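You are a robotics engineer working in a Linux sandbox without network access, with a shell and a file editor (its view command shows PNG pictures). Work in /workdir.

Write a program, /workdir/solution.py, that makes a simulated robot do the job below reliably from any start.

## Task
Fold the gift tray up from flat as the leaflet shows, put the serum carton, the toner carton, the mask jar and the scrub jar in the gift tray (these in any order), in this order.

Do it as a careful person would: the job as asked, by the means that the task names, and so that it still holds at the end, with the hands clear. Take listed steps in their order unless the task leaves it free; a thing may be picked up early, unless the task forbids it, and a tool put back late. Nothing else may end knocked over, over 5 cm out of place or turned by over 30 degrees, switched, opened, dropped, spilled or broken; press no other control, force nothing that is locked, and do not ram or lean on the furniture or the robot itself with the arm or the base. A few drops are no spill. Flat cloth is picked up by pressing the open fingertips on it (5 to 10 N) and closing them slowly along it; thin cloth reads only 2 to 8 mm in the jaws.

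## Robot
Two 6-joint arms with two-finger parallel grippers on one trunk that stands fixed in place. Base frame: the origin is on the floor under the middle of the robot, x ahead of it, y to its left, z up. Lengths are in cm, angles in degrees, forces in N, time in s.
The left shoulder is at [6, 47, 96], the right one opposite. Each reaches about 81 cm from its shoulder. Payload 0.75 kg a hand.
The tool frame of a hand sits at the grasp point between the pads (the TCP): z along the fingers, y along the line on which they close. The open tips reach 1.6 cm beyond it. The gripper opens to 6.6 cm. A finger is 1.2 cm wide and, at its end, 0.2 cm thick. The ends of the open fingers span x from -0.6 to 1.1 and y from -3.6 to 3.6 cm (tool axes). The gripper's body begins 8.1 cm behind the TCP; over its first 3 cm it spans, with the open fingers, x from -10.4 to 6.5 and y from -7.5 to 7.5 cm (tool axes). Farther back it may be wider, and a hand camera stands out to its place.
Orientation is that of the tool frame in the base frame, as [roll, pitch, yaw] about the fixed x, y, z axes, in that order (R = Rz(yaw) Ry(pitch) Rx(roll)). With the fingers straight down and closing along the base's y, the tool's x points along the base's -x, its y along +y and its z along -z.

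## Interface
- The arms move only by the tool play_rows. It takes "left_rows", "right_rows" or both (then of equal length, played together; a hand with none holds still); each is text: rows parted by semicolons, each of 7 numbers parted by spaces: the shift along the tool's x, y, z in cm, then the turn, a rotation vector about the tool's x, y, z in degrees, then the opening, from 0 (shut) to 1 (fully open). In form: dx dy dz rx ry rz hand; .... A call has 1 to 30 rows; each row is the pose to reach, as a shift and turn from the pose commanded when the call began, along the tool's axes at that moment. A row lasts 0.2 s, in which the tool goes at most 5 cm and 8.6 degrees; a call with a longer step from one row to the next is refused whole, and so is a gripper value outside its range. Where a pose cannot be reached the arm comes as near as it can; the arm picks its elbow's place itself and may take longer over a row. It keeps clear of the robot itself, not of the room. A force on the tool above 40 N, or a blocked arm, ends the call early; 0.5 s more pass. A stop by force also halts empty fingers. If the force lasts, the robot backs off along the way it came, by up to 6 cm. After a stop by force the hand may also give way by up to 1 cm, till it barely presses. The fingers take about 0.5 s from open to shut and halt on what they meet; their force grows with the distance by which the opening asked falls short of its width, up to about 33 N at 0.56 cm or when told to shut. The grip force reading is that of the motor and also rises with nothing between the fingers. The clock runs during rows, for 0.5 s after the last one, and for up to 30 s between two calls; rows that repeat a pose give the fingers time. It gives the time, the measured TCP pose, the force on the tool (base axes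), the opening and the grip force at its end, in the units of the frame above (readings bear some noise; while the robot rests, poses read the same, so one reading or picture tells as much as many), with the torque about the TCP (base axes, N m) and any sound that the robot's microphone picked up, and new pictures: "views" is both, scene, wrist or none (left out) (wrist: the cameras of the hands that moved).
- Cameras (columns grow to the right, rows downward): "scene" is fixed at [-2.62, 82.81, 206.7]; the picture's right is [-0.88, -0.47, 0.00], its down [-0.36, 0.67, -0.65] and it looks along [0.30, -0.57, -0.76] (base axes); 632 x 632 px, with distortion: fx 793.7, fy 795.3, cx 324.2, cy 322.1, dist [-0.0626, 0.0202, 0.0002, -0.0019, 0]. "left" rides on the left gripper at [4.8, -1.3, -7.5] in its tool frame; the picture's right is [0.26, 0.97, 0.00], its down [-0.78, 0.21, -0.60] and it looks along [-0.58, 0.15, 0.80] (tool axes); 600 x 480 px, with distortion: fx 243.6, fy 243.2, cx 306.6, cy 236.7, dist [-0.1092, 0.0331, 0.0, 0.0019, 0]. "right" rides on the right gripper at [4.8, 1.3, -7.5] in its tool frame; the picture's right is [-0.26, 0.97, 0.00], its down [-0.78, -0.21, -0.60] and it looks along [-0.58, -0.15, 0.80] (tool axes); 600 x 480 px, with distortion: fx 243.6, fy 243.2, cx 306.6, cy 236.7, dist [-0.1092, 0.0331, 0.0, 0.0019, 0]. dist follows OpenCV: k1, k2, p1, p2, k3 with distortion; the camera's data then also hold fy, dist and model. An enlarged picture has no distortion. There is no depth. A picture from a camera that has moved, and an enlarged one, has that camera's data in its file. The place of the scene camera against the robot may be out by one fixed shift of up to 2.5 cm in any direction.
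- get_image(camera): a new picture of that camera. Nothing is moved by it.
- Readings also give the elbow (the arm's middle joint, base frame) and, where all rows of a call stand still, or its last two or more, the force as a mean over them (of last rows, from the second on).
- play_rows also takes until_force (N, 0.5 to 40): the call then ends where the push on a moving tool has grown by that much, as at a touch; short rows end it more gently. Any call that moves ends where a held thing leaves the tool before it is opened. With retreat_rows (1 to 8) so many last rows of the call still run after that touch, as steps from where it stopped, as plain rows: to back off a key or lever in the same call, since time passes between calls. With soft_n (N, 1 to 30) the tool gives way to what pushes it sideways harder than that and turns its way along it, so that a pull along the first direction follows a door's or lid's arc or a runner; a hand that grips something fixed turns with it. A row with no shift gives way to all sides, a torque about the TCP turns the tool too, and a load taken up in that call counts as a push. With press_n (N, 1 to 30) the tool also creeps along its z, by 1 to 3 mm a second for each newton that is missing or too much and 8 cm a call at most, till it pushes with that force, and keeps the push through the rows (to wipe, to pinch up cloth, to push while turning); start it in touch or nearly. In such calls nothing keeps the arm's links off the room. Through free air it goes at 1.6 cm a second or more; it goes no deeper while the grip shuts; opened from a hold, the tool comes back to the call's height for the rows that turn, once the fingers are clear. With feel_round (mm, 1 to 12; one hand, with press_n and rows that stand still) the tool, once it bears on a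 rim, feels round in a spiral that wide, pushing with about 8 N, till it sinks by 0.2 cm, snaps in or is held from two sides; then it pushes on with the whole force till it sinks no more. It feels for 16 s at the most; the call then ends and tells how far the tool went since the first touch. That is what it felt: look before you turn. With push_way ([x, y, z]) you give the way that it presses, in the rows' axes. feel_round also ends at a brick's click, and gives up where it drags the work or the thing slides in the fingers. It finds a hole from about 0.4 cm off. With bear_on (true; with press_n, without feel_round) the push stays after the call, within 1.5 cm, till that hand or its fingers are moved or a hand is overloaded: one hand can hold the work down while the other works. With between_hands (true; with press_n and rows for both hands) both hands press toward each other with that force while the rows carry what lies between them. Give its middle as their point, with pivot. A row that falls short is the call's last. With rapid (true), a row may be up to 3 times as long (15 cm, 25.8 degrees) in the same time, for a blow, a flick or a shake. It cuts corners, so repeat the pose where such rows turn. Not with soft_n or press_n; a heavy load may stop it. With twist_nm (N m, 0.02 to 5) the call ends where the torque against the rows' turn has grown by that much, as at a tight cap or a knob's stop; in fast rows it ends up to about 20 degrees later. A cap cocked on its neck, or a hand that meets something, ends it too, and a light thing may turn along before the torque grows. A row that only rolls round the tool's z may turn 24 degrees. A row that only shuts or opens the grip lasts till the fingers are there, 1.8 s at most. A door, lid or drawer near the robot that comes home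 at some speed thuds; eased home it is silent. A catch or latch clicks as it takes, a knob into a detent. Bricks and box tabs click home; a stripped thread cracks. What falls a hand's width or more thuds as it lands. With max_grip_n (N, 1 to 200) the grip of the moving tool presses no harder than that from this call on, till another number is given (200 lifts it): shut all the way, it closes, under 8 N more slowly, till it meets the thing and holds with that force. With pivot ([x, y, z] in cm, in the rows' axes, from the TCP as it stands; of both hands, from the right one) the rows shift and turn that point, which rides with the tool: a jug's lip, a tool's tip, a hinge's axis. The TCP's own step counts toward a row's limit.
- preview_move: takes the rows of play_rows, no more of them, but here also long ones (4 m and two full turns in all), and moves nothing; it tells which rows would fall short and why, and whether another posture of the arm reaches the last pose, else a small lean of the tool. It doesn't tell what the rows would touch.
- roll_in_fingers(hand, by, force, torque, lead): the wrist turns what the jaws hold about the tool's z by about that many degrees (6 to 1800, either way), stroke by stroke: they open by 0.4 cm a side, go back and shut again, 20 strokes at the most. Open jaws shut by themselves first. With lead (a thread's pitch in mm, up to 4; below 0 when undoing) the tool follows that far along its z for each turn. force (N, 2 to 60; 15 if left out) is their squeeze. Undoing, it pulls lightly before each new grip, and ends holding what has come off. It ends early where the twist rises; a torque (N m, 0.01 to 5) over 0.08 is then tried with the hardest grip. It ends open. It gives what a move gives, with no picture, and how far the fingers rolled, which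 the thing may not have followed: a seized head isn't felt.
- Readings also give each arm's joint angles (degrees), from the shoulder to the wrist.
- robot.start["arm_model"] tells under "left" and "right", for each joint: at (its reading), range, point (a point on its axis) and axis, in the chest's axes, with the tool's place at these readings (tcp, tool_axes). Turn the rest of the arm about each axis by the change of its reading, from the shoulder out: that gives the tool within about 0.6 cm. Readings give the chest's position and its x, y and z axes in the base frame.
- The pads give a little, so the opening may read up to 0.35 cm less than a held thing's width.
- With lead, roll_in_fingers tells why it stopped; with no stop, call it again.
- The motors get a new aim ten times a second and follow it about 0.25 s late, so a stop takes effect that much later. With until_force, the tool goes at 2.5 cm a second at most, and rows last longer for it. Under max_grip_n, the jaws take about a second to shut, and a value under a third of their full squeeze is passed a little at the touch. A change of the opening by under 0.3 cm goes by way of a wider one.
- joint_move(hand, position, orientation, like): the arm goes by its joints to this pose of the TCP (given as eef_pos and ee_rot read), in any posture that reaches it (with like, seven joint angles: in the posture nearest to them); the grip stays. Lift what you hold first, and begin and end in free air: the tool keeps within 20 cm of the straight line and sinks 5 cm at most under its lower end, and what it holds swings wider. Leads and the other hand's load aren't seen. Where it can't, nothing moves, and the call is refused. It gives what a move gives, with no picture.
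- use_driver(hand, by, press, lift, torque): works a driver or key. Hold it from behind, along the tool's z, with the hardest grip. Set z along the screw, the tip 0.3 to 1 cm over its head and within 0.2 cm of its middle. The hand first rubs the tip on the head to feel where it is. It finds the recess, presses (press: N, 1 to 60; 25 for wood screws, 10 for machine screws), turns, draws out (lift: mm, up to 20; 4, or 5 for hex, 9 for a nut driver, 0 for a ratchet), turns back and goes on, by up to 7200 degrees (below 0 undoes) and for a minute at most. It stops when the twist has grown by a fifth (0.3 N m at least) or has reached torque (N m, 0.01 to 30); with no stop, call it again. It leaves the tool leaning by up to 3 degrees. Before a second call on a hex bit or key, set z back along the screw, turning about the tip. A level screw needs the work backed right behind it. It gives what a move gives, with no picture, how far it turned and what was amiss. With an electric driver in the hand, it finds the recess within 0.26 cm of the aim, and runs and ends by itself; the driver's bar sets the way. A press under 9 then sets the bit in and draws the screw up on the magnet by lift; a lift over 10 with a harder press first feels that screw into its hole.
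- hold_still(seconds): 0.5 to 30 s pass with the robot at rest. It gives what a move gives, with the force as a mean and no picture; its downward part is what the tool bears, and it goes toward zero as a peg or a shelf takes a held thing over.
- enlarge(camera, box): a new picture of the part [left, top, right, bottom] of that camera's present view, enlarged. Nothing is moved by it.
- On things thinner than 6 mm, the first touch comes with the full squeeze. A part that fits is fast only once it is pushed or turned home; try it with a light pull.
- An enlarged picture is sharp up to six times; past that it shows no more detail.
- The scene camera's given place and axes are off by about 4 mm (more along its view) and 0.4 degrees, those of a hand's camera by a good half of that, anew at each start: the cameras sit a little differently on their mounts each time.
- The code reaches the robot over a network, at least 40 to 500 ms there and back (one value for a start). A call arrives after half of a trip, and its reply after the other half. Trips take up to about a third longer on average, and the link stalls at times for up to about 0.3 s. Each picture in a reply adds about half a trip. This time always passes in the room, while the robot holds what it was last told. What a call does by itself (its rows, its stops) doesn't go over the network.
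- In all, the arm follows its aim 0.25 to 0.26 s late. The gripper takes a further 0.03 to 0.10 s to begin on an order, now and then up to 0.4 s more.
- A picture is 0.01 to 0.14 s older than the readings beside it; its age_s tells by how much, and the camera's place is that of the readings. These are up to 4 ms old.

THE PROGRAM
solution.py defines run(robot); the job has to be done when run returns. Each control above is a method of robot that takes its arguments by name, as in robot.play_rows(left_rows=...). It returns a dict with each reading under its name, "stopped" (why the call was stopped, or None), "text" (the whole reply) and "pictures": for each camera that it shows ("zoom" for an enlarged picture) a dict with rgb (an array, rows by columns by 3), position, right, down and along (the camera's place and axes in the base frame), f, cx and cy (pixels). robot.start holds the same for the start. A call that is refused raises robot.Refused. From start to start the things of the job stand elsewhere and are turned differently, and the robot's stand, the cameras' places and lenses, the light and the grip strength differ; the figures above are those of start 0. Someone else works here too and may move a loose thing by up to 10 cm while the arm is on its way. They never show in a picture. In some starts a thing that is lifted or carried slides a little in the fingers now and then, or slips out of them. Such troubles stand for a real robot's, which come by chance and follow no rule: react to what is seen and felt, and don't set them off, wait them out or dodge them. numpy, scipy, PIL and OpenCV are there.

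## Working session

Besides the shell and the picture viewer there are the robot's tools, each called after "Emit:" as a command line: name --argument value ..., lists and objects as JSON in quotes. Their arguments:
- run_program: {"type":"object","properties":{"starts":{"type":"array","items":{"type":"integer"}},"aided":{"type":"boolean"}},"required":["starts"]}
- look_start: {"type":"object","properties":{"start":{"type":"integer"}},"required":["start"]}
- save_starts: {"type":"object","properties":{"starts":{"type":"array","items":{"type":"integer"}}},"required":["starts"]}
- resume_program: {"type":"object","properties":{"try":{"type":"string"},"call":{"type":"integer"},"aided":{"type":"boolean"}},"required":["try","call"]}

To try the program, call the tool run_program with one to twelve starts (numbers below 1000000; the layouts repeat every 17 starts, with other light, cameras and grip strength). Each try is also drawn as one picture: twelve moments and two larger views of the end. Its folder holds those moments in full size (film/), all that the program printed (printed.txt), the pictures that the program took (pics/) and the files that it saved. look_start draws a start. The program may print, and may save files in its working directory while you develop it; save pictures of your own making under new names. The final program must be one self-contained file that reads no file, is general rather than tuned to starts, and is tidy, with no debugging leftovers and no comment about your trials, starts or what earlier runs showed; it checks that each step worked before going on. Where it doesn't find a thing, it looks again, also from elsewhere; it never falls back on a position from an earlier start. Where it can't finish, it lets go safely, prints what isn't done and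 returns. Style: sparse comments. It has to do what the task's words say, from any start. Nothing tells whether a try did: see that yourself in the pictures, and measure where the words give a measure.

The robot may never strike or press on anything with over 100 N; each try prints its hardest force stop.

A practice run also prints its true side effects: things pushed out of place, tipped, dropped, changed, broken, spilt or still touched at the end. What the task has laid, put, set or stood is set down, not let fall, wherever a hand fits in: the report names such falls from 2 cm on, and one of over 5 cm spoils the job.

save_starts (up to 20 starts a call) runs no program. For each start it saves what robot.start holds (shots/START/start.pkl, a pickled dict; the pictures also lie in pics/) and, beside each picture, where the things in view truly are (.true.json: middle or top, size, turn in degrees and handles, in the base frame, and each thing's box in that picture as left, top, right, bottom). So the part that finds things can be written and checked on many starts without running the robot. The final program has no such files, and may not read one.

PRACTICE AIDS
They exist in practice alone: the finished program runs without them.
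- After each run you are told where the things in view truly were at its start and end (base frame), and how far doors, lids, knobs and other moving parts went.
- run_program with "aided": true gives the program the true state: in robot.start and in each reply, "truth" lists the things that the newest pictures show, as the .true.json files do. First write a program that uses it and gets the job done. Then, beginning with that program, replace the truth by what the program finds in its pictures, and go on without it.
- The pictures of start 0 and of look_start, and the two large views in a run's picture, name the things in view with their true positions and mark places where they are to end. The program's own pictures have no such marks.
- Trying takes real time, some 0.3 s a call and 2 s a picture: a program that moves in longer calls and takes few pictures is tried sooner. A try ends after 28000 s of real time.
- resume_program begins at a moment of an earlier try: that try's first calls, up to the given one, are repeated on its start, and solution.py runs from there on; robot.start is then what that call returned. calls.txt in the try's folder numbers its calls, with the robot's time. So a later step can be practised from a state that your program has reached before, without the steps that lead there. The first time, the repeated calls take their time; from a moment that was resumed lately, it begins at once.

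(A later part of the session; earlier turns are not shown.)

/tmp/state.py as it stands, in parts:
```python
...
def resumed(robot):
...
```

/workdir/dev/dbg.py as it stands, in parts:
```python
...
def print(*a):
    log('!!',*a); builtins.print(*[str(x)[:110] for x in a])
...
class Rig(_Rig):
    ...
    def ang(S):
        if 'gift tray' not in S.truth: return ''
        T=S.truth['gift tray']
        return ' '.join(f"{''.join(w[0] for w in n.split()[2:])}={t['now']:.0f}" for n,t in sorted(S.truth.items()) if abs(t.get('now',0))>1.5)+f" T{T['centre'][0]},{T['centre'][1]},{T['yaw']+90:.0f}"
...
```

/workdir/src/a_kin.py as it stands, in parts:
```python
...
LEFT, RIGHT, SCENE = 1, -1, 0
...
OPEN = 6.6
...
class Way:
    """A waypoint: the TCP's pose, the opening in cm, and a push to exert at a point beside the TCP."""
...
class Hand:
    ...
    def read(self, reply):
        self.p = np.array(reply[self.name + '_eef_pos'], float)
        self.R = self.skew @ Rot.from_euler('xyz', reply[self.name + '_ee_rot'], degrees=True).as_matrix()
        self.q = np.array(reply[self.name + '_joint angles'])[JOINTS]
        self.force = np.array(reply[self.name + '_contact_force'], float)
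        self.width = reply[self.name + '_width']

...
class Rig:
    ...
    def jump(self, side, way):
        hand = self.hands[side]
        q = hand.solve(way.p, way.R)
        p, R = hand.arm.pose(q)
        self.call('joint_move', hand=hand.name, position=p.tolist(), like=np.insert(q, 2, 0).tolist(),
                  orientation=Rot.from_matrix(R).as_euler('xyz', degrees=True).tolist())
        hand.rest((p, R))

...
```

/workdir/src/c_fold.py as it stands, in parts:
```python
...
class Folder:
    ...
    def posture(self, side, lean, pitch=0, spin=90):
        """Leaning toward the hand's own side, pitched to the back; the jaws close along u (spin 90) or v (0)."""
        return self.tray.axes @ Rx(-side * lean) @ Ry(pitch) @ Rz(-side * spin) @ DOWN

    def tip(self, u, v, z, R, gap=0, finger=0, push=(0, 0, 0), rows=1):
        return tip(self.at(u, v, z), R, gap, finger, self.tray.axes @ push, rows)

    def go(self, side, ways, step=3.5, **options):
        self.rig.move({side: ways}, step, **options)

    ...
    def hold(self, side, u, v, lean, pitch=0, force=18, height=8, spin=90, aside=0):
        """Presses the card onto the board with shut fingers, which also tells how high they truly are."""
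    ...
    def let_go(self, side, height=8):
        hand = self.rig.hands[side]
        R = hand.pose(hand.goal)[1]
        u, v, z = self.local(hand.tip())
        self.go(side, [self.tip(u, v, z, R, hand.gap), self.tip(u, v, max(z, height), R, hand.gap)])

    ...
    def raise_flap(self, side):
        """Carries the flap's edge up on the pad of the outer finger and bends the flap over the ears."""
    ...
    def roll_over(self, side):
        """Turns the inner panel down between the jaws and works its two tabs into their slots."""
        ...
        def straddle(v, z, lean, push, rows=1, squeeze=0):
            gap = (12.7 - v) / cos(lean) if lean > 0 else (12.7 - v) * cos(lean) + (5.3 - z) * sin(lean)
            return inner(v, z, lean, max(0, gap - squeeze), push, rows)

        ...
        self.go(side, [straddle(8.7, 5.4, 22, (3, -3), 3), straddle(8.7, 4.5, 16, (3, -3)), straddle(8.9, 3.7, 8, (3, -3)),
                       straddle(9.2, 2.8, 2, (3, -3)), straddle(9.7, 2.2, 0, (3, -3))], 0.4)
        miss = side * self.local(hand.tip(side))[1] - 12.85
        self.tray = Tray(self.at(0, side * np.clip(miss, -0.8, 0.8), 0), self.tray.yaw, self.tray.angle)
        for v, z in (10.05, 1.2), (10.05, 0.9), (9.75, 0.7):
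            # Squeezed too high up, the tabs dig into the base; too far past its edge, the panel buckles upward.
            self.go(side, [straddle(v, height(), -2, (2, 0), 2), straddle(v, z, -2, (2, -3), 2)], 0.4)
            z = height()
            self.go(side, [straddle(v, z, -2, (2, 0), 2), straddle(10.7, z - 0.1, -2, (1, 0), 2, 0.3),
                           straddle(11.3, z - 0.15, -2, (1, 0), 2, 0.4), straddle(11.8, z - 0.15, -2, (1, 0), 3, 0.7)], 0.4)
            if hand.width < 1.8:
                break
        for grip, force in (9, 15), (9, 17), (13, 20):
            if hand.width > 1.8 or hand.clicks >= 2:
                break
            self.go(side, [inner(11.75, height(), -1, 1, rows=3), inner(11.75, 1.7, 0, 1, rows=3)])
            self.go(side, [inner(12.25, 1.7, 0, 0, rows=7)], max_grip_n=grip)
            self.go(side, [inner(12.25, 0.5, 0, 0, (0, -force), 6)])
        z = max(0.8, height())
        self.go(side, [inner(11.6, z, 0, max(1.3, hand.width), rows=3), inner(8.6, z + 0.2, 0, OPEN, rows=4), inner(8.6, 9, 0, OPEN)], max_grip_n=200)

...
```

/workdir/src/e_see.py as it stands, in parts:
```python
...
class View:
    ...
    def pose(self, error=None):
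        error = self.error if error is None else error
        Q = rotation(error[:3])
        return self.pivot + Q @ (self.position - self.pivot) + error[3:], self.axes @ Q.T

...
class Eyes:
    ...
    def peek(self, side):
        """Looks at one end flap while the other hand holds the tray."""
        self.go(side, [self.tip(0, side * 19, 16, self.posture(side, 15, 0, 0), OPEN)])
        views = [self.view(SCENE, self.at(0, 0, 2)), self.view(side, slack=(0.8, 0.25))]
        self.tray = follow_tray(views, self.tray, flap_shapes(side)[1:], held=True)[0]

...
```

```bash
cd /workdir; for a in "115 left" "118 right" "118 left"; do set -- $a; awk "/STEP close the $2 end 2/{f=1} /STEP seat the $2/{f=0} f" runs/078_start$1/log.txt > runs/tmp/log.txt; echo == $a; W=160 ./lg tmp 'STEP|LOOK|!!|roll_over|click' | sed 's/ T[0-9].*//'; done
```

```text
== 115 left
STEP close the left end 2
LOOK v21 t=500 [39.3 -3.6 74.7 3.9] w=0.020 row=87 rwt=88 riw=92 low=51 lwt=47 liw=4 | low=85 lwt=51 riw=86 row=90 rwt=93
[268] roll_over l [0.1 17.9 5.9][0.1 20.7 4.7] w2.96 e[0.1 -0.1 0.1] o-0.0 F[1 -0 3.] low=47 lwt=51 riw=86 row=90 rwt=93
[269] roll_over l [-0.1 12.7 6.9][-0.1 18.7 4.5] w6.54 e[-0.1 -0.1 0 ] o-0.0 F[-4 5 1.] low=75 lwt=53 riw=86 row=90 rwt=93
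[270] roll_over l [-0 8.8 5.7][-0 14.8 3.2] w6.55 e[-0 -0.1 -0 ] o-0.0 F[-4 6 4.] liw=5 low=90 lwt=81 riw=86 row=90 rwt=93
[271] roll_over l [-0.2 9.4 2.2][-0.2 12.8 2.1] w3.38 e[-0.1 -0.1 -0 ] o-0.0 F[-3 8 10.] liw=42 low=90 lwt=99 riw=86 row=90 rwt=93
[272] roll_over l [0 10.1 1.1][-0 12.9 1.2] w2.79 e[0 0.2 -0.1] o-0.0 F[-5 11 7.] liw=57 low=90 lwt=99 riw=86 row=90 rwt=93
[273] roll_over l [0 10.5 1.1][-0 12.9 1.2] w2.37 e[0 -0.1 0.2] o-0.0 F[1 -0 -2.] liw=69 low=89 lwt=92 riw=86 row=90 rwt=93
[274] roll_over l [-0.3 9.5 0.4][-0.4 12.9 0.6] w3.50 e[-0.3 -0.1 -0.4] o-0.0 F[-4 8 5.] liw=75 low=86 lwt=70 riw=86 row=90 rwt=93
[275] roll_over l [-0.4 10.3 0.4][-0.4 12.9 0.5] w2.63 e[-0.3 -0.3 0.2] o-0.0 F[2 -3 0.] liw=102 low=88 lwt=54 riw=86 row=90 rwt=93
[276] roll_over l [-0.3 9.4 0.5][-0.4 13 0.6] w3.61 e[-0.3 0.1 -0.2] o-0.0 F[-3 8 -6.] liw=107 low=85 lwt=27 riw=86 row=90 rwt=93
[277] roll_over l [-0.3 9.5 0.4][-0.4 13 0.5] w3.51 e[-0.3 -0.6 0.1] o-0.0 F[5 -9 -0.] liw=110 low=84 lwt=26 riw=86 row=90 rwt=93
[278] roll_over l [0 8.5 9 ][0 15.1 9 ] w6.57 e[0.1 -0.1 0 ] o-0.0 F[-0 0 -3.] liw=61 low=52 lwt=45 riw=86 row=90 rwt=93
LOOK v22 t=533 [39.2 -3.4 74.7 4.9] w=0.021 row=88 rwt=88 riw=92 low=53 lwt=45 liw=71 | liw=61 low=52 lwt=45 riw=86 row=90 rwt=93
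STEP close the left end 3
[294] roll_over l [-0.1 13 6.7][-0.1 18.1 2.6] w6.56 e[-0.1 0.1 0.1] o-0.0 F[-3 2 2.] liw=61 low=52 lwt=45 riw=86 row=90 rwt=93
[295] roll_over l [-0.2 7.2 8.5][-0.3 12.3 4.3] w6.60 e[-0.2 -0.4 0.2] o-0.0 F[-4 5 1.] liw=61 low=87 lwt=46 riw=86 row=90 rwt=93
[297] roll_over l [0 9.9 2.1][-0 12.7 2.1] w2.86 e[0 0.1 -0.1] o-0.0 F[-3 9 5.] liw=80 low=90 lwt=72 riw=86 row=90 rwt=93
[299] roll_over l [-0.4 10.5 0.8][-0.4 12.9 0.9] w2.38 e[-0.4 0.3 -0.4] o-0.0 F[-4 10 4.] liw=88 low=90 lwt=75 riw=86 row=90 rwt=93
[300] roll_over l [-0.3 11.9 0.6][-0.3 12.8 0.7] w0.89 e[-0.3 0.5 0 ] o-0.0 F[0 0 1.] liw=108 low=90 lwt=72 riw=86 row=90 rwt=93
[301] roll_over l [-0.2 11.9 1.5][-0.2 12.9 1.5] w1.04 e[-0.2 0.1 -0.2] o-0.0 F[4 -6 -4.] liw=105 low=90 lwt=76 riw=86 row=90 rwt=93
[302] roll_over l [-0.2 11.9 1.5][-0.2 12.8 1.5] w0.88 e[-0.2 0.1 -0.2] o-0.0 F[6 -7 -1.] liw=104 low=90 lwt=76 riw=86 row=90 rwt=93
 >> heard: click, click
[303] roll_over l [-0.2 11.9 0.4][-0.2 12.8 0.4] w0.92 e[-0.2 0.1 -0.1] o-0.0 F[-0 -2 17.] liw=100 low=90 lwt=81 riw=86 row=90 rwt=93
[304] roll_over l [-0.1 8.7 8.9][-0.1 15.4 8.9] w6.61 e[-0.1 0.1 -0.1] o-0.0 F[1 -0 -3.] liw=98 low=90 lwt=81 riw=86 row=90 rwt=93
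LOOK v23 t=599 [39.2 -3.5 74.7 5.1] w=0.018 row=89 rwt=88 riw=92 low=91 lwt=88 liw=92 | liw=98 low=90 lwt=81 riw=86 row=90 rwt=93
== 118 right
STEP close the right end 2
LOOK v15 t=460 [39.1 -9.6 75.1 0.2] w=0.014 row=46 rwt=49 riw=7 | row=48 rwt=53
[213] roll_over r [-0.2 -20.7 4.6][-0.2 -17.9 5.7] w3.01 e[-0.2 0.1 -0.1] o-0.0 F[1 0 2.] row=48 rwt=53
[214] roll_over r [-0.1 -18.6 4.4][-0.1 -12.6 6.9] w6.58 e[-0.1 0.2 -0 ] o-0.0 F[-5 -4 2.] row=76 rwt=56
[215] roll_over r [0 -14.8 3.3][0.1 -8.7 5.8] w6.59 e[0 0.1 0.1] o-0.0 F[-4 -4 2.] riw=4 row=90 rwt=81
[217] roll_over r [-0.1 -12.9 2.2][-0.1 -9.8 2.2] w3.10 e[-0.1 -0.2 -0 ] o-0.0 F[-0 -8 6.] riw=44 row=90 rwt=98
[219] roll_over r [-0.3 -12.9 1.2][-0.3 -10.1 1.1] w2.80 e[-0.3 -0.2 -0.1] o-0.0 F[-1 -3 6.] riw=55 row=90 rwt=100
[220] roll_over r [-0.3 -12.9 1.2][-0.3 -10.5 1.1] w2.35 e[-0.3 0.1 0.2] o-0.0 F[1 1 1.] riw=62 row=89 rwt=98
[221] roll_over r [-0.2 -12.8 1 ][-0.1 -10.1 0.9] w2.70 e[-0.1 -0.2 -0 ] o-0.0 F[-4 -6 5.] riw=58 row=90 rwt=99
[222] roll_over r [-0.1 -12.9 1 ][-0.1 -10.7 0.9] w2.15 e[-0.1 0 0.2] o-0.0 F[4 3 0.] riw=76 row=89 rwt=88
[223] roll_over r [-0.1 -12.8 0.7][-0 -10.1 0.6] w2.77 e[-0 -0.3 -0.1] o-0.0 F[-5 -8 6.] riw=65 row=90 rwt=93
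[224] roll_over r [-0 -12.8 0.7][0 -10.9 0.6] w1.89 e[-0 -0.1 0.2] o-0.0 F[3 1 2.] riw=89 row=89 rwt=79
[225] roll_over r [-0.1 -15.4 8.8][-0.1 -8.8 8.7] w6.62 e[-0.1 -0.2 -0.3] o-0.0 F[-0 0 -3.] riw=50 row=52 rwt=58
LOOK v16 t=503 [39.1 -9.6 75.1 -0.2] w=0.010 row=52 rwt=44 riw=70 | riw=50 row=52 rwt=58
STEP close the right end 3
[244] roll_over r [-0.2 -17.7 2.4][-0.2 -12.5 6.4] w6.56 e[-0.2 0.3 -0.1] o-0.0 F[-3 -1 2.] riw=50 row=52 rwt=58
[245] roll_over r [0.1 -12.7 4.3][0.3 -7.6 8.4] w6.58 e[0.2 -0.1 0.2] o-0.0 F[-7 -10 4.] riw=50 row=90 rwt=58
[247] roll_over r [-0 -12.8 2.1][0 -9.6 2.1] w3.12 e[0 -0 -0.1] o-0.0 F[-3 -8 6.] riw=73 row=89 rwt=73
[249] roll_over r [-0.3 -12.8 1.1][-0.3 -10.1 1 ] w2.72 e[-0.3 -0.2 -0.2] o-0.0 F[-0 -3 4.] riw=74 row=90 rwt=83
[250] roll_over r [-0.3 -12.8 1 ][-0.2 -11.2 0.9] w1.65 e[-0.2 -0.2 0.1] o-0.0 F[2 1 1.] riw=96 row=90 rwt=74
 >> heard: click, click
[252] roll_over r [-0.3 -12.8 1.2][-0.3 -11.8 1.1] w1.02 e[-0.3 -0.1 -0.5] o-0.0 F[3 4 -5.] riw=100 row=90 rwt=80
[253] roll_over r [-0.3 -12.8 1.2][-0.3 -11.9 1.2] w0.88 e[-0.3 -0.1 -0.5] o-0.0 F[3 4 -2.] riw=100 row=90 rwt=81
[254] roll_over r [-0.2 -12.8 0.2][-0.2 -11.9 0.2] w0.89 e[-0.2 -0.1 -0.3] o-0.0 F[3 3 13.] riw=100 row=90 rwt=81
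[255] roll_over r [-0.2 -15.4 8.8][-0.2 -8.8 8.8] w6.59 e[-0.2 -0.2 -0.2] o-0.0 F[0 0 -3.] riw=98 row=90 rwt=81
LOOK v17 t=568 [39.1 -9.5 75.1 -0.4] w=0.011 row=91 rwt=88 riw=92 | riw=98 row=90 rwt=81
== 118 left
STEP close the left end 2
LOOK v20 t=654 [38.8 -9.1 75.1 -2.4] w=0.020 row=90 rwt=88 riw=92 low=49 lwt=49 liw=8 | low=90 lwt=53 riw=86 row=90 rwt=93
[299] roll_over l [0.1 18.1 5.7][0.1 20.8 4.6] w2.99 e[0.1 0.1 -0.1] o-0.1 F[-0 -1 3.] low=49 lwt=53 riw=86 row=90 rwt=93
[300] roll_over l [0.1 12.7 7.1][0.1 18.7 4.5] w6.55 e[0.1 -0 0.1] o-0.1 F[-3 6 1.] low=74 lwt=55 riw=86 row=90 rwt=93
[301] roll_over l [0.2 8.9 5.7][0.1 15 3.2] w6.59 e[0.1 0.1 -0 ] o-0.1 F[-4 5 3.] liw=4 low=90 lwt=81 riw=86 row=90 rwt=93
[302] roll_over l [0 9.6 2.7][-0 12.7 2.6] w3.10 e[0.1 -0 0.4] o-0.1 F[-5 12 9.] liw=38 low=90 lwt=100 riw=86 row=90 rwt=93
[303] roll_over l [0.1 10.2 1.2][0.1 12.9 1.3] w2.69 e[0.1 0.2 0 ] o-0.1 F[-2 6 7.] liw=56 low=90 lwt=100 riw=86 row=90 rwt=93
[304] roll_over l [0.1 10.6 1.2][0.1 12.9 1.2] w2.28 e[0.1 -0 0.1] o-0.1 F[4 -3 -3.] liw=68 low=89 lwt=93 riw=86 row=90 rwt=93
[305] roll_over l [-0.3 9.1 0.5][-0.3 13 0.7] w3.89 e[-0.3 -0.2 -0.3] o-0.1 F[-5 13 6.] liw=60 low=87 lwt=81 riw=86 row=90 rwt=93
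[306] roll_over l [-0.3 10.2 0.2][-0.3 12.9 0.3] w2.66 e[-0.3 -0.2 -0.1] o-0.1 F[7 -9 -4.] liw=102 low=88 lwt=54 riw=86 row=90 rwt=93
[307] roll_over l [-0.3 9.4 0.3][-0.3 13 0.4] w3.56 e[-0.3 0.1 -0.4] o-0.1 F[-1 6 -7.] liw=108 low=84 lwt=28 riw=86 row=90 rwt=93
[308] roll_over l [-0.2 9.5 0.2][-0.2 12.9 0.3] w3.46 e[-0.2 -0.5 0.1] o-0.1 F[8 -14 -1.] liw=110 low=84 lwt=27 riw=86 row=90 rwt=93
[309] roll_over l [0 8.7 9 ][0 15.3 9 ] w6.59 e[0 0.1 0 ] o-0.1 F[-0 -0 -3.] liw=62 low=52 lwt=45 riw=86 row=90 rwt=93
LOOK v21 t=690 [38.4 -8.9 75.1 -0.9] w=0.013 row=91 rwt=88 riw=92 low=51 lwt=44 liw=71 | liw=62 low=52 lwt=45 riw=86 row=90 rwt=93
STEP close the left end 3
[325] roll_over l [-0.2 12.9 6.4][-0.2 18 2.3] w6.61 e[-0.2 0.1 -0.2] o-0.1 F[-4 3 2.] liw=62 low=52 lwt=45 riw=86 row=90 rwt=93
[326] roll_over l [-0 7.5 8.3][-0.2 12.7 4.2] w6.61 e[-0.1 0 0 ] o-0.1 F[-5 10 2.] liw=62 low=90 lwt=45 riw=86 row=90 rwt=93
[328] roll_over l [-0.4 9.6 1.9][-0.4 12.7 1.9] w3.14 e[-0.4 -0 -0.3] o-0.1 F[-6 10 4.] liw=82 low=90 lwt=66 riw=86 row=90 rwt=93
[330] roll_over l [-0.3 10.2 1.1][-0.3 12.9 1.2] w2.71 e[-0.3 0.3 -0.1] o-0.1 F[-6 12 4.] liw=83 low=90 lwt=74 riw=86 row=90 rwt=93
[331] roll_over l [-0.2 11.9 1.1][-0.2 12.8 1.1] w0.87 e[-0.2 0.5 0.2] o-0.1 F[3 -1 3.] liw=111 low=90 lwt=69 riw=86 row=90 rwt=93
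[332] roll_over l [-0.1 11.8 1.4][-0.1 12.9 1.4] w1.03 e[-0.1 0.1 -0.3] o-0.1 F[7 -7 -1.] liw=103 low=90 lwt=76 riw=86 row=90 rwt=93
[333] roll_over l [-0.1 11.9 1.5][-0.1 12.8 1.5] w0.89 e[-0.1 0.1 -0.2] o-0.1 F[6 -8 -3.] liw=103 low=90 lwt=78 riw=86 row=90 rwt=93
 >> heard: click, click
[334] roll_over l [-0 11.9 0.2][-0 12.8 0.2] w0.90 e[-0 0.1 -0.3] o-0.1 F[-1 0 16.] liw=98 low=90 lwt=82 riw=86 row=90 rwt=93
[335] roll_over l [0 8.4 9 ][0.1 15 8.9] w6.58 e[0 -0.2 -0 ] o-0.1 F[1 1 -4.] liw=97 low=90 lwt=82 riw=86 row=90 rwt=93
LOOK v22 t=755 [38.5 -9 75.1 -0.9] w=0.014 row=90 rwt=88 riw=92 low=91 lwt=88 liw=92 | liw=97 low=90 lwt=82 riw=86 row=90 rwt=93
```

```bash
cd /workdir; cat mkres; cat dev/r2.py; for a in "117 right" "117 left" "119 right" "119 left" "113 right" "125 left" "123 right"; do set -- $a; awk "/STEP close the $2 end 2/{f=1} /STEP seat the $2/{f=0} f" runs/078_start$1/log.txt > runs/tmp/log.txt; echo == $a; W=160 ./lg tmp 'roll_over|click' | sed -e 's/ T[0-9].*//' -e 's/ riw=86 row=90 rwt=9.//' | sed -n 4,8p; done
```

```text
#!/usr/bin/env python3
# mkres CODEFILE RUN:CALL ... : builds solution.py that resumes with the state logged before that call
import sys,re,glob,pickle,subprocess
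import numpy as np
S={}
for a in sys.argv[2:]:
    r,c=a.split(':'); c=int(c)
    t=float(open(f'/workdir/runs/{r}/calls.txt').read().split('\n')[c-1].split()[1])
    off={'l':0,'r':0}; v=None
    for l in open(f'/workdir/runs/{r}/log.txt'):
        m=re.match(r'\[(\d+)\] \w+ ([lr]) .* o(-?[\d.]+) F',l)
        if m and int(m[1])>c: break
        if m: off[m[2]]=float(m[3])
        m=re.match(r'LOOK v(\d+) t=(\d+)',l)
        if m and int(m[2])<=t+1:
            v=int(m[1]); d=pickle.load(open(f'/workdir/runs/{r}/v{v:03d}.pkl','rb'))
            if len(d['views'])==3: full=d
    S[t]=dict(tray=d['tray'].round(2).tolist(),off={1:off['l'],-1:off['r']},errors={k:np.round(w[0][3],3).tolist() for k,w in zip((0,1,-1),full['views'])},
              colours={k:(np.round(w[0][1][0],3).tolist(),float(w[0][1][1])) for k,w in zip((0,1,-1),full['views'])})
open('/tmp/state.py','w').write(f'''
STATES={S!r}
def resumed(robot):
    job=Job(robot); s=STATES[min(STATES,key=lambda t:abs(t-robot.start['time']))]
    job.tray=Tray.of(np.array(s['tray'])); job.errors={{k:np.array(e) for k,e in s['errors'].items()}}
    job.colours={{k:(np.array(c[0]),c[1]) for k,c in s['colours'].items()}}
    for side,h in job.rig.hands.items():
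        h.offset[2]=s['off'][side]; h.skew=rotation(job.errors[side][:3]); h.read(robot.start)
    for t in robot.start.get('truth') or []: job.rig.truth[t['name']]=t
    log('RESUMED',job.tray.vector()[:4],job.rig.ang())
    return job
''')
subprocess.run(['/workdir/mk3','dev/dbg.py','/tmp/state.py',sys.argv[1]])
def run(robot):
    job=resumed(robot); side=RIGHT; h=job.rig.hands[side]
    def inner(v, z, lean, gap, push=(0, 0), rows=1):
        return job.end_way(side, v, z, lean, gap, -1, push, rows, 0)
    def straddle(v, z, lean, push, rows=1, squeeze=0):
        gap = (12.7 - v) / cos(lean) if lean > 0 else (12.7 - v) * cos(lean) + (5.3 - z) * sin(lean)
        return inner(v, z, lean, max(0, gap - squeeze), push, rows)
    def st(n):
        T=job.rig.truth; print(n,h.clicks,h.width,job.local(h.tip(-side))[1:],h.force,*[round(T['gift tray right '+k]['now'],1) for k in ('outer wall','wall top','inner wall')])
    w=job.tip(0, side * 19, 16, job.posture(side, 15, 0, 0), OPEN)
    job.rig.jump(side,w); job.go(side,[w])
    job.let_go(-side,6); g=job.rig.hands[-side]; job.rig.jump(-side,Way(*g.pose(g.goal),0)); job.hold(-side, 0, -side * 5, 20, spin=0, height=3)
    S=job
    start=18
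    S.go(side, [inner(start, 13, 22, 3), inner(start, 5.8, 22, 3)])
    S.go(side, [inner(16, 6, 22, 5), inner(12.7, 6.9, 22, OPEN, (1, 0))], 1)
    S.go(side, [inner(11, 6.8, 22, OPEN, (1, -1)), inner(9.6, 6.3, 22, OPEN, (1, -1)), inner(8.8, 5.7, 22, OPEN, (1, -1))], 0.6)
    S.go(side, [straddle(8.7, 5.4, 22, (3, -3), 3), straddle(8.7, 4.5, 16, (3, -3)), straddle(8.9, 3.7, 8, (3, -3)),
                       straddle(9.0, 2.8, 2, (3, -3)), straddle(9.0, 0.6, 0, (3, -3))], 0.4); st('down')
    for i in range(3):
        S.go(side,[straddle(11.8 if i else 11,0.6,-2,(1,0),6,0.7 if i else 0)]); st('toggle')
        S.go(side,[straddle(9.1,0.6,-2,(1,0),4)])
    S.go(side, [inner(8.6, 0.8, 0, OPEN, rows=4), inner(8.6, 9, 0, OPEN)]); st('out')
    def outer(a, force):
        return S.end_way(side, HALF_LENGTH + 4 * cos(a) + 0.15, 0.15 + 4 * sin(a), 38, OPEN, 1, (force * sin(a), force * cos(a)))
    S.go(side, [S.end_way(side, v, z, 38, OPEN, 1) for v, z in ((20, 11), (20, 5), (18, 2.5))])
    S.go(side, [outer(a, 3) for a in range(35, 91, 11)], 0.6)
    S.go(side, [straddle(8.7, 5.4, 22, (3, -3), 3), straddle(8.7, 4.5, 16, (3, -3)), straddle(8.9, 3.7, 8, (3, -3)), straddle(9.2, 2.8, 2, (3, -3)), straddle(9.7, 2.2, 0, (3, -3))], 0.4); st('down')
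    S.go(side, [straddle(10.05, 2.2, -2, (2, 0), 2), straddle(10.05, 1.2, -2, (2, -3), 2)], 0.4); st('down')
    z=S.local(h.tip(-side))[2]
    S.go(side, [straddle(10.05, z, -2, (2, 0), 2), straddle(10.7, z - 0.1, -2, (1, 0), 2, 0.3),
                           straddle(11.3, z - 0.15, -2, (1, 0), 2, 0.4), straddle(11.8, z - 0.15, -2, (1, 0), 3, 0.7)], 0.4); st('squeezed')
    for g,f,opened in PLAN:
        if h.clicks: break
        job.go(side,[inner(12.75-opened, job.local(h.tip(-side))[2], -1, opened, rows=3), inner(12.75-opened, 1.8, 0, opened, rows=3)],max_grip_n=200); st('open')
        job.go(side,[inner(12.3, 1.8, 0, 0, rows=7)], max_grip_n=g) if g else None; st('pinch')
        job.go(side,[inner(12.3 if g else 12.75-opened, 0.5, 0, 0 if g else opened, (0, -f), 7)]); st(f'press {g}')
PLAN=[(9,15,1.0),(0,3,1.0),(4,8,1.3),(14,22,1.3),(2,8,1.3)]
== 117 right
[202] roll_over r [0 -12.7 2.1][0.1 -9.7 2.2] w3.06 e[0.1 -0 -0 ] o0.1 F[3 -2 6.] riw=42 row=90 rwt=99
[204] roll_over r [-0.2 -12.9 1 ][-0.1 -10.2 0.9] w2.69 e[-0.1 -0.3 -0.3] o0.1 F[0 -3 5.] riw=57 row=90 rwt=99
[205] roll_over r [-0.1 -12.9 1.1][-0.1 -12 1 ] w0.85 e[-0 -0.6 0.3] o0.1 F[-2 -3 2.] riw=111 row=90 rwt=69
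[206] roll_over r [-0.1 -13 1 ][-0.1 -11.9 1 ] w1.03 e[-0.1 -0.2 -0.7] o0.1 F[7 10 -2.] riw=109 row=90 rwt=70
[207] roll_over r [-0.1 -12.9 1 ][-0.1 -12 1 ] w0.89 e[-0.1 -0.2 -0.7] o0.1 F[6 10 -4.] riw=110 row=90 rwt=70
== 117 left
[257] roll_over l [-0.3 8.2 2.3][-0.3 12.6 2.2] w4.39 e[-0.3 -0.8 0.1] o-0.3 F[-2 1 3.] liw=42 low=88 lwt=94 riw=87 row=90 rwt=92
[259] roll_over l [-0.3 9.6 1.2][-0.3 12.3 1.2] w2.76 e[-0.3 -0.3 -0.1] o-0.3 F[-2 3 9.] liw=57 low=90 lwt=100 riw=87 row=90 rwt=92
[260] roll_over l [-0.3 11.5 1.2][-0.3 12.3 1.2] w0.86 e[-0.3 0.1 0.2] o-0.3 F[-2 2 1.] liw=110 low=90 lwt=70 riw=87 row=90 rwt=92
[261] roll_over l [-0.3 11.4 1.4][-0.3 12.4 1.4] w1.02 e[-0.3 -0.3 -0.3] o-0.3 F[3 -7 -5.] liw=106 low=90 lwt=74 riw=87 row=90 rwt=92
[262] roll_over l [-0.3 11.5 1.5][-0.3 12.3 1.5] w0.84 e[-0.3 -0.3 -0.2] o-0.3 F[5 -8 -0.] liw=103 low=90 lwt=77 riw=87 row=90 rwt=92
== 119 right
[225] roll_over r [0.2 -12.7 2.4][0.3 -9.6 2.5] w3.07 e[0.2 -0 0.3] o-0.2 F[-4 -10 9.] riw=42 row=90 rwt=100
[227] roll_over r [0.1 -12.9 1.3][0.1 -10.2 1.2] w2.71 e[0.1 -0.3 0 ] o-0.2 F[-2 -8 9.] riw=57 row=90 rwt=100
[228] roll_over r [0.1 -12.9 1.3][0.1 -12 1.3] w0.85 e[0.1 -0.6 0.2] o-0.2 F[2 -2 2.] riw=110 row=90 rwt=70
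[229] roll_over r [0 -12.9 1.1][0 -11.9 1.1] w1.04 e[0 -0.1 -0.6] o-0.2 F[9 9 -3.] riw=109 row=90 rwt=70
[230] roll_over r [-0 -12.8 1.1][-0 -12 1.1] w0.87 e[-0 -0.2 -0.6] o-0.2 F[7 8 -5.] riw=110 row=90 rwt=70
== 119 left
[280] roll_over l [0.5 9.8 2.3][0.4 12.8 2.2] w3.02 e[0.4 0.2 0 ] o-0.5 F[-4 11 9.] liw=47 low=90 lwt=100
[282] roll_over l [0.5 10.1 1.5][0.4 12.9 1.5] w2.74 e[0.5 0.3 0.2] o-0.5 F[-0 6 10.] liw=56 low=90 lwt=100
[283] roll_over l [0.4 12 1.6][0.4 12.8 1.7] w0.84 e[0.4 0.6 0.3] o-0.5 F[4 0 0.] liw=110 low=90 lwt=70
[284] roll_over l [-0 11.8 1.5][-0 12.8 1.5] w1.00 e[-0 0.1 -0.2] o-0.5 F[6 -8 0.] liw=109 low=90 lwt=70
[285] roll_over l [-0 11.9 1.5][-0 12.8 1.5] w0.86 e[-0 0.1 -0.2] o-0.5 F[6 -6 0.] liw=109 low=90 lwt=71
== 113 right
[258] roll_over r [-0 -12.2 2.2][0 -9.3 2.3] w2.98 e[-0 0.4 0.1] o-0.4 F[-2 -9 6.] bw=87 riw=47 row=90 rwt=99
[259] roll_over r [0 -12.9 1.4][0.1 -10.2 1.4] w2.71 e[0.1 -0.2 0.2] o-0.4 F[-2 -6 9.] bw=87 riw=57 row=90 rwt=99
[260] roll_over r [0.1 -12.8 1.5][0.1 -10.9 1.4] w1.88 e[0.1 -0.1 0.2] o-0.4 F[4 1 0.] bw=87 riw=88 row=90 rwt=78
[261] roll_over r [-0.1 -12.9 0.9][-0.1 -10.2 0.8] w2.69 e[-0.1 -0.2 -0.1] o-0.4 F[-4 -10 6.] bw=87 riw=72 row=90 rwt=87
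[263] roll_over r [-0 -12.9 0.8][-0 -12 0.8] w0.87 e[0 -0.6 0.1] o-0.4 F[0 -2 0.] bw=87 riw=110 row=90 rwt=70
== 125 left
[293] roll_over l [0.3 9.7 2.3][0.2 12.8 2.3] w3.10 e[0.3 0.1 0.1] o-0.2 F[-1 11 9.] liw=43 low=90 lwt=100 riw=88 row=90 rwt=92
[295] roll_over l [0.1 9.9 1.1][0.1 12.9 1.2] w2.96 e[0.1 0.2 -0.1] o-0.2 F[-1 3 3.] liw=55 low=90 lwt=99 riw=88 row=90 rwt=92
[296] roll_over l [0 11.9 0.9][-0 12.8 0.9] w0.88 e[0 0.6 -0.1] o-0.2 F[3 -0 2.] liw=110 low=90 lwt=70 riw=88 row=90 rwt=92
[297] roll_over l [-0 11.8 1 ][-0 12.9 1 ] w1.07 e[-0 0.1 -0.7] o-0.2 F[6 -8 0.] liw=109 low=90 lwt=69 riw=88 row=90 rwt=92
[298] roll_over l [-0.1 12 1.1][-0.1 12.8 1.1] w0.87 e[-0.1 0.2 -0.6] o-0.2 F[6 -7 -2.] liw=109 low=90 lwt=71 riw=88 row=90 rwt=92
== 123 right
[205] roll_over r [-0.2 -12.5 2.4][-0.2 -9.4 2.5] w3.06 e[-0.2 0.2 0.2] o-0.2 F[-3 -10 6.] fw=87 riw=42 row=90 rwt=99
[208] roll_over r [-0.3 -12.9 1.2][-0.3 -10.2 1.1] w2.69 e[-0.3 -0.2 -0.1] o-0.2 F[-3 -10 6.] fw=87 riw=57 row=90 rwt=99
[209] roll_over r [-0.2 -12.8 1.1][-0.2 -11.9 1.1] w0.83 e[-0.2 -0.5 0.2] o-0.2 F[0 -2 -0.] fw=87 riw=110 row=90 rwt=70
[210] roll_over r [-0.2 -12.8 1.2][-0.1 -11.8 1.3] w1.03 e[-0.1 -0.1 -0.4] o-0.2 F[7 10 -3.] fw=87 riw=109 row=90 rwt=70
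[211] roll_over r [-0.2 -12.8 1.3][-0.2 -11.9 1.3] w0.85 e[-0.2 -0.1 -0.4] o-0.2 F[8 10 -4.] fw=87 riw=110 row=90 rwt=70
```

```bash
cd /workdir; grep -n -B3 -A2 "LOOK v15" runs/078_start118/log.txt | cut -c1-120; sed -n 205,214p runs/078_start118/calls.txt; grep -B12 "^\[174\]" runs/078_start114/log.txt | cut -c1-120; grep -B3 -A2 "LOOK v21" runs/078_start115/log.txt | cut -c1-120
python3 - <<'E'
s=open('src/c_fold.py').read()
old=s[s.index("            self.go(side, [straddle(v, z, -2, (2, 0), 2), straddle(10.7"):s.index("            if hand.width < 1.8:\n                break\n        for grip")]
new='''            self.go(side, [straddle(v, z, -2, (2, 0), 2), straddle(10.3, z + 0.3, 4, (2, 0), 3), straddle(10.8, z + 0.35, 6, (1, 0), 2, 0.3),
                           straddle(11.3, z + 0.3, 4, (1, 0), 2, 0.4), straddle(11.8, z + 0.2, 0, (1, 0), 3, 0.7)], 0.4)
'''
open('src/c_fold.py','w').write(s.replace(old,new))
E
cat > dev/r3.py <<'E'
def run(robot):
    job=resumed(robot); T=job.rig.truth; side=RIGHT if job.tray.angle['outer',RIGHT]<78 else LEFT; h=job.rig.hands[side]
    w=job.tip(0, side * 19, 16, job.posture(side, 15, 0, 0), OPEN)
    job.rig.jump(side,w); job.go(side,[w])
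    job.let_go(-side,6); g=job.rig.hands[-side]; job.rig.jump(-side,Way(*g.pose(g.goal),0)); job.hold(-side, 0, -side * 5, 20, spin=0, height=3)
    if job.tray.angle['outer',side]<30:
        job.raise_flap(side); job.peek(side)
    job.roll_over(side)
    print(h.clicks,job.rig.ang())
E
./mkres dev/r3.py 078_start118:210 078_start114:173 078_start115:265
```

```text
167-[208] raise_flap r [ -0.3 -10.7   5. ][-0.5 -5.2  8.2] w6.40 e[-0.4  0.1 -0. ] o-0.0 F[-0.  2.  9.] q5=40 bw=92 fw=9
168-[209] raise_flap r [ -0.1 -20.9  11.8][ -0.1 -15.2  15.1] w6.60 e[-0.1  0.1 -0.2] o-0.0 F[-0. -0. -4.] q5=54 bw=92 f
169-[210] peek r [ -0.1 -22.1  15.1][ -0.1 -15.7  16.8] w6.60 e[-0.1  0.1 -0.1] o-0.0 F[ 1.  0. -4.] q5=60 bw=92 fw=92 l
170:LOOK v15 t=460 [39.1 -9.6 75.1  0.2] w=0.014 fw=94 bw=92 rfe=92 rbe=90 lfe=92 lbe=88 row=46 rwt=49 riw=7 | bw=92 fw=
171-[213] roll_over r [ -0.2 -20.7   4.6][ -0.2 -17.9   5.7] w3.01 e[-0.2  0.1 -0.1] o-0.0 F[1. 0. 2.] q5=41 bw=92 fw=92
172-[214] roll_over r [ -0.1 -18.6   4.4][ -0.1 -12.6   6.9] w6.58 e[-0.1  0.2 -0. ] o-0.0 F[-5. -4.  2.] q5=40 bw=92 fw
205 443.0 s play_rows
206 446.0 s play_rows
207 449.1 s play_rows
208 454.4 s play_rows
209 458.2 s play_rows
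210 459.7 s play_rows
211 460.1 s enlarge
212 460.8 s get_image
213 463.9 s play_rows
214 465.9 s play_rows
STEP close the right end 2
[164] square_walls l [ 0.  12.  12.9] w0.00 e[ 0.  -0.  -0.1] o0.1 F[1. 0. 2.] q5=56 bw=92 fw=92 lbe=88 lfe=87 rbe=88 rf
[164] square_walls r [ -0.  -14.   12.9] w0.02 e[-0.   0.  -0.1] o0.4 F[0. 2. 3.] q5=56 bw=92 fw=92 lbe=88 lfe=87 rbe=88
[165] hold l [0.  5.  2.5] w0.00 e[ 0. -0.  0.] o0.1 F[0. 0. 1.] q5=40 bw=92 fw=92 lbe=88 lfe=87 rbe=88 rfe=88 row=22 T3
[166] touch l [-0.1  5.1  0.3] w0.00 e[-0.1  0.1  0.2] o0.1 F[-2.  4. 13.] q5=38 bw=92 fw=92 lbe=88 lfe=87 rbe=88 rfe=88
[167] hold l [-0.1  5.1  0.3] w0.00 e[-0.1  0.   0.1] o0.1 F[-2. -0. 23.] q5=38 bw=92 fw=92 lbe=88 lfe=87 rbe=88 rfe=88 
[168] square_wall r [-10.3  -7.8   3.9] w0.02 e[-0.3  0.1 -0.1] o0.4 F[-0.  0.  3.] q5=24 bw=92 fw=92 lbe=88 lfe=87 rbe=
[169] square_wall r [-7.4 -8.1  4.1] w0.02 e[ 0.  -0.1  0.1] o0.4 F[-8. -8.  6.] q5=26 bw=92 fw=92 lbe=88 lfe=87 rbe=88 
[170] square_wall r [-10.2  -7.9   6.4] w0.02 e[-0.2  0.1 -0.1] o0.4 F[ 0.  0. -3.] q5=28 bw=92 fw=92 lbe=88 lfe=87 rbe=
[171] square_wall r [ 9.8 -8.5  3.4] w0.02 e[-0.2 -0.5 -0.6] o0.4 F[-8. -6.  1.] q5=57 bw=92 fw=92 lbe=88 lfe=87 rbe=88 
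[172] square_wall r [ 7.8 -8.   4.3] w0.02 e[ 0.4 -0.   0.3] o0.4 F[14. 10. -4.] q5=51 bw=92 fw=92 lbe=88 lfe=87 rbe=88 
[173] square_wall r [10.1 -8.1  6.3] w0.02 e[ 0.1 -0.1 -0.2] o0.4 F[ 1.  1. -3.] q5=59 bw=92 fw=92 lbe=88 lfe=87 rbe=88 
[174] raise_flap r [ -0.  -23.5   1.9][ -0.1 -17.8   5.3] w6.63 e[-0.1  0.  -0.1] o0.4 F[0. 0. 2.] q5=37 bw=92 fw=92 lbe
[263] raise_flap l [-0.7  5.   8.2][-0.6 10.6  5. ] w6.40 e[-0.6 -0.3 -0. ] o-0.0 F[-0. -2. 12.] q5=37 bw=91 fw=91 lbe=8
[264] raise_flap l [ 0.1 15.2 15.4][ 0.1 20.8 12.2] w6.54 e[ 0.1 -0.1  0.1] o-0.0 F[ 2. -1. -2.] q5=44 bw=91 fw=91 lbe=8
[265] peek l [-0.1 15.9 16.8][-0.2 22.2 15.1] w6.54 e[-0.2  0.  -0. ] o-0.0 F[-4.  4. -0.] q5=60 bw=91 fw=91 lbe=89 lfe=
LOOK v21 t=500 [39.3 -3.6 74.7  3.9] w=0.020 fw=92 bw=92 rfe=88 rbe=88 lfe=90 lbe=85 row=87 rwt=88 riw=92 low=51 lwt=47 
[268] roll_over l [ 0.1 17.9  5.9][ 0.1 20.7  4.7] w2.96 e[ 0.1 -0.1  0.1] o-0.0 F[ 1. -0.  3.] q5=37 bw=91 fw=91 lbe=89
[269] roll_over l [-0.1 12.7  6.9][-0.1 18.7  4.5] w6.54 e[-0.1 -0.1  0. ] o-0.0 F[-4.  5.  1.] q5=39 bw=91 fw=91 lbe=89
```

Emit:
resume_program --try "078_start118" --call 210 --aided true

```text
start 118: the program ran to its end; ended at 502 s after 23 calls; force stops 1, the hardest at 40 N; side effects: gift tray is still touched; picture: runs/079_start118/film.png
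truly, at the start (base frame, cm): gift tray middle [43.8, -9.3, 74.9], turned -89.0 degrees; serum carton middle [41.3, 32.9, 75.7], turned -177.0 degrees; gift tray inside top [44.2, -9.3, 75.1], turned -89.0 degrees; toner carton middle [60.9, -30.5, 76.5], turned -88.0 degrees; mask jar middle [31.8, 21.2, 76.8], turned 28.0 degrees; scrub jar middle [61.0, -40.9, 76.8], turned 49.0 degrees; gift tray left front ear middle [34.1, 6.0, 74.9], turned to 0.0 degrees (shut 90.0, open 0.0); gift tray left outer wall middle [43.7, 5.9, 74.9], turned to 0.0 degrees (shut 90.0, open 0.0); gift tray left wall top middle [43.6, 8.7, 74.9], turned to 0.0 degrees (shut 90.0, open 0.0); gift tray front wall middle [34.1, -9.4, 74.9], turned to 0.0 degrees (shut 90.0, open 0.0); gift tray left inner wall middle [43.6, 11.6, 74.9], turned to 0.0 degrees (shut 90.0, open 0.0); gift tray right front ear middle [34.4, -24.8, 74.9], turned to 0.0 degrees (shut 90.0, open 0.0); gift tray right outer wall middle [44.0, -24.4, 74.9], turned to 0.0 degrees (shut 90.0, open 0.0); blue work board middle [45.8, -9.3, 74.4], turned -89.0 degrees; gift tray right wall top middle [44.0, -27.3, 74.9], turned to 0.0 degrees (shut 90.0, open 0.0); gift tray left back ear middle [53.3, 6.2, 74.9], turned to 0.0 degrees (shut 90.0, open 0.0)
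truly, at the end (base frame, cm): gift tray middle [39.2, -8.9, 74.9], turned -90.0 degrees; serum carton middle [41.3, 32.9, 75.7], turned -177.0 degrees; gift tray inside top [39.6, -8.9, 75.1], turned -90.0 degrees; toner carton middle [60.9, -30.5, 76.5], turned -88.0 degrees; mask jar middle [31.9, 21.2, 76.8], turned 28.0 degrees; scrub jar middle [61.0, -40.9, 76.8], turned 49.0 degrees; blue work board middle [45.9, -9.2, 74.4], turned -89.0 degrees; gift tray left outer wall middle [39.3, 6.2, 75.0], turned to 0.1 degrees (shut 90.0, open 0.0); gift tray front wall middle [29.5, -8.8, 74.9], turned to 0.0 degrees (shut 90.0, open 0.0); gift tray right outer wall middle [39.1, -24.1, 74.9], turned to 0.0 degrees (shut 90.0, open 0.0); gift tray back wall middle [48.9, -9.0, 75.0], turned to 0.0 degrees (shut 90.0, open 0.0); gift tray right wall top middle [39.0, -27.0, 75.0], turned to -0.0 degrees (shut 90.0, open 0.0); gift tray left wall top middle [39.3, 9.1, 75.0], turned to -0.0 degrees (shut 90.0, open 0.0); gift tray right inner wall middle [39.0, -29.8, 74.9], turned to 0.0 degrees (shut 90.0, open 0.0); gift tray left front ear middle [29.7, 6.6, 75.0], turned to 0.1 degrees (shut 90.0, open 0.0); gift tray left back ear middle [48.9, 6.4, 75.0], turned to 0.1 degrees (shut 90.0, open 0.0)
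truly, parts that move: gift tray left front ear turns from 90 (shut) to 0 (open) degrees: 0 at the start, 0 to 0.1 on the way, 0.1 at the end; gift tray left outer wall turns from 90 (shut) to 0 (open) degrees: 0 at the start, 0 to 0.1 on the way, 0.1 at the end; gift tray left wall top turns from 90 (shut) to 0 (open) degrees: 0 at the start, 0 to 0 on the way, -0 at the end; gift tray front wall turns from 90 (shut) to 0 (open) degrees: 0 at the start, -0.1 to 0.1 on the way, 0 at the end; gift tray left inner wall turns from 90 (shut) to 0 (open) degrees: 0 at the start, 0 to 0 on the way, 0 at the end; gift tray right front ear turns from 90 (shut) to 0 (open) degrees: 0 at the start, 0 to 0 on the way, 0 at the end; gift tray right outer wall turns from 90 (shut) to 0 (open) degrees: 0 at the start, 0 to 0 on the way, 0 at the end; gift tray right wall top turns from 90 (shut) to 0 (open) degrees: 0 at the start, -0.1 to 0 on the way, -0 at the end
0  T39.2,-8.9,0
```

```bash
cd /workdir; ./mkres dev/r3.py 071_start102:242; grep -A8 "^\[24[0-2]\]" runs/071_start102/log.txt | cut -c1-150 | sed -e 's/\. \+/ /g' | head -20
```

```text
[240] peek r [  0 -22 15.1][  0 -15.7  16.8] w6.57 e[ 0 0.1 -0.1] o-0.1 F[-6 -4 0.] q5=62 bw=91 fw=91 lbe=89 lfe=89 rbe=90 rfe=90 row=49 
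LOOK v21 t=523 [42.6  1.8 74.8 -1.7] w=0.028 fw=93 bw=94 rfe=90 rbe=90 lfe=88 lbe=90 row=49 rwt=49 riw=6 | bw=91 fw=91 lbe=89 lfe=89 rbe=90 rfe=90 row
[243] roll_over r [  0 -20.7   4.7][  0 -17.9   5.8] w2.99 e[0 0.1 0 ] o-0.1 F[2 1 2.] q5=42 bw=91 fw=91 lbe=89 lfe=89 rbe=89 rfe=90 row=49 r
[244] roll_over r [ -0.1 -18.5   4.4][  0 -12.5   6.9] w6.56 e[-0 0.2  0 ] o-0.1 F[-6 -5 2.] q5=43 bw=91 fw=91 lbe=89 lfe=89 rbe=89 rfe=90 ri
[245] roll_over r [ -0 -14.9   3.2][ 0 -8.9  5.7] w6.57 e[-0 -0.1  0 ] o-0.1 F[-6 -5 2.] q5=43 bw=91 fw=91 lbe=89 lfe=89 rbe=90 rfe=90 riw=4
[246] roll_over r [  0.1 -12.9   0.5][ 0.2 -9.3  0.4] w3.66 e[ 0.2  0.1 -0.3] o-0.1 F[ -3 -10 -0.] q5=64 bw=91 fw=91 lbe=89 lfe=89 rbe=89 rfe=89 ri
[247] roll_over r [  0.1 -12.7   0.4][  0.1 -10.7   0.4] w2.06 e[0.1 0.1 0.1] o-0.1 F[ 3 3 -0.] q5=63 bw=91 fw=91 lbe=89 lfe=89 rbe=90 rfe=90 riw=1
[248] roll_over r [  0 -12.8   0.5][ 0.1 -9.8  0.4] w3.02 e[ 0 -0.2 -0.3] o-0.1 F[ 0 -7 0.] q5=65 bw=91 fw=91 lbe=89 lfe=89 rbe=90 rfe=90 riw=9
[249] roll_over r [  0.1 -12.7   0.4][  0.1 -10.6   0.4] w2.05 e[0.1 0.1 0.1] o-0.1 F[6 6 1.] q5=63 bw=91 fw=91 lbe=89 lfe=89 rbe=90 rfe=90 riw=133 
```

Emit:
resume_program --try "071_start102" --call 242 --aided true

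```text
start 102: the program ran to its end; ended at 554 s after 20 calls; force stops 0; side effects: gift tray is still touched; picture: runs/080_start102/film.png
truly, at the start (base frame, cm): gift tray middle [51.9, 1.5, 74.9], turned -90.0 degrees; serum carton middle [58.6, 28.6, 76.5], turned 174.0 degrees; gift tray inside top [52.3, 1.5, 75.1], turned -90.0 degrees; toner carton middle [66.9, -30.9, 76.5], turned 141.0 degrees; mask jar middle [57.6, 35.8, 76.8], turned 168.0 degrees; scrub jar middle [41.6, -23.2, 76.8], turned 66.0 degrees; gift tray left front ear middle [42.3, 16.9, 74.9], turned to 0.0 degrees (shut 90.0, open 0.0); gift tray right front ear middle [42.4, -13.9, 74.9], turned to 0.0 degrees (shut 90.0, open 0.0); gift tray front wall middle [42.2, 1.5, 74.9], turned to 0.0 degrees (shut 90.0, open 0.0); gift tray left outer wall middle [51.8, 16.7, 74.9], turned to 0.0 degrees (shut 90.0, open 0.0); gift tray left wall top middle [51.8, 19.6, 74.9], turned to 0.0 degrees (shut 90.0, open 0.0); gift tray left inner wall middle [51.8, 22.4, 74.9], turned to 0.0 degrees (shut 90.0, open 0.0); gift tray right outer wall middle [52.0, -13.6, 74.9], turned to 0.0 degrees (shut 90.0, open 0.0); gift tray right wall top middle [52.0, -16.5, 74.9], turned to 0.0 degrees (shut 90.0, open 0.0); blue work board middle [53.9, 1.5, 74.4], turned -90.0 degrees; gift tray right inner wall middle [52.0, -19.4, 74.9], turned to 0.0 degrees (shut 90.0, open 0.0)
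truly, at the end (base frame, cm): gift tray middle [42.7, 2.1, 74.9], turned -93.0 degrees; gift tray inside top [43.1, 2.1, 75.1], turned -93.0 degrees; toner carton middle [67.0, -30.9, 76.5], turned 141.0 degrees; mask jar middle [57.6, 35.9, 76.8], turned 168.0 degrees; scrub jar middle [41.9, -31.3, 76.8], turned 67.0 degrees; gift tray right wall top middle [42.2, -10.2, 80.1], turned to 82.7 degrees (shut 90.0, open 0.0); gift tray right inner wall middle [42.2, -9.8, 77.6], turned to 96.4 degrees (shut 90.0, open 0.0); gift tray right outer wall middle [42.1, -10.5, 77.5], turned to 89.5 degrees (shut 90.0, open 0.0); gift tray left front ear middle [39.4, 14.5, 77.3], turned to 89.9 degrees (shut 90.0, open 0.0); gift tray right back ear middle [46.1, -10.3, 77.3], turned to 89.6 degrees (shut 90.0, open 0.0); gift tray back wall middle [49.8, 1.8, 77.5], turned to 91.3 degrees (shut 90.0, open 0.0); gift tray front wall middle [35.6, 2.4, 77.5], turned to 91.3 degrees (shut 90.0, open 0.0); gift tray left outer wall middle [43.4, 17.2, 75.0], turned to 0.1 degrees (shut 90.0, open 0.0); gift tray left wall top middle [43.6, 20.1, 75.0], turned to -0.0 degrees (shut 90.0, open 0.0); blue work board middle [54.0, 1.5, 74.4], turned -90.0 degrees; gift tray left inner wall middle [43.7, 22.9, 75.0], turned to -0.0 degrees (shut 90.0, open 0.0)
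truly, parts that move: gift tray left front ear turns from 90 (shut) to 0 (open) degrees: 0 at the start, 0 to 90.1 on the way, 89.9 at the end; gift tray right front ear turns from 90 (shut) to 0 (open) degrees: 0 at the start, 0 to 90 on the way, 89.6 at the end; gift tray front wall turns from 90 (shut) to 0 (open) degrees: 0 at the start, 0 to 91.5 on the way, 91.3 at the end; gift tray left outer wall turns from 90 (shut) to 0 (open) degrees: 0 at the start, 0 to 0.1 on the way, 0.1 at the end; gift tray left wall top turns from 90 (shut) to 0 (open) degrees: 0 at the start, 0 to 0 on the way, -0 at the end; gift tray left inner wall turns from 90 (shut) to 0 (open) degrees: 0 at the start, 0 to 0 on the way, -0 at the end; gift tray right outer wall turns from 90 (shut) to 0 (open) degrees: 0 at the start, 0 to 90.5 on the way, 89.5 at the end; gift tray right wall top turns from 90 (shut) to 0 (open) degrees: 0 at the start, 0 to 99.9 on the way, 82.7 at the end
2 bw=91 fw=91 lbe=87 lfe=90 rbe=90 rfe=90 riw=96 row=90 rwt=83 T42.7,2.1,-3
```

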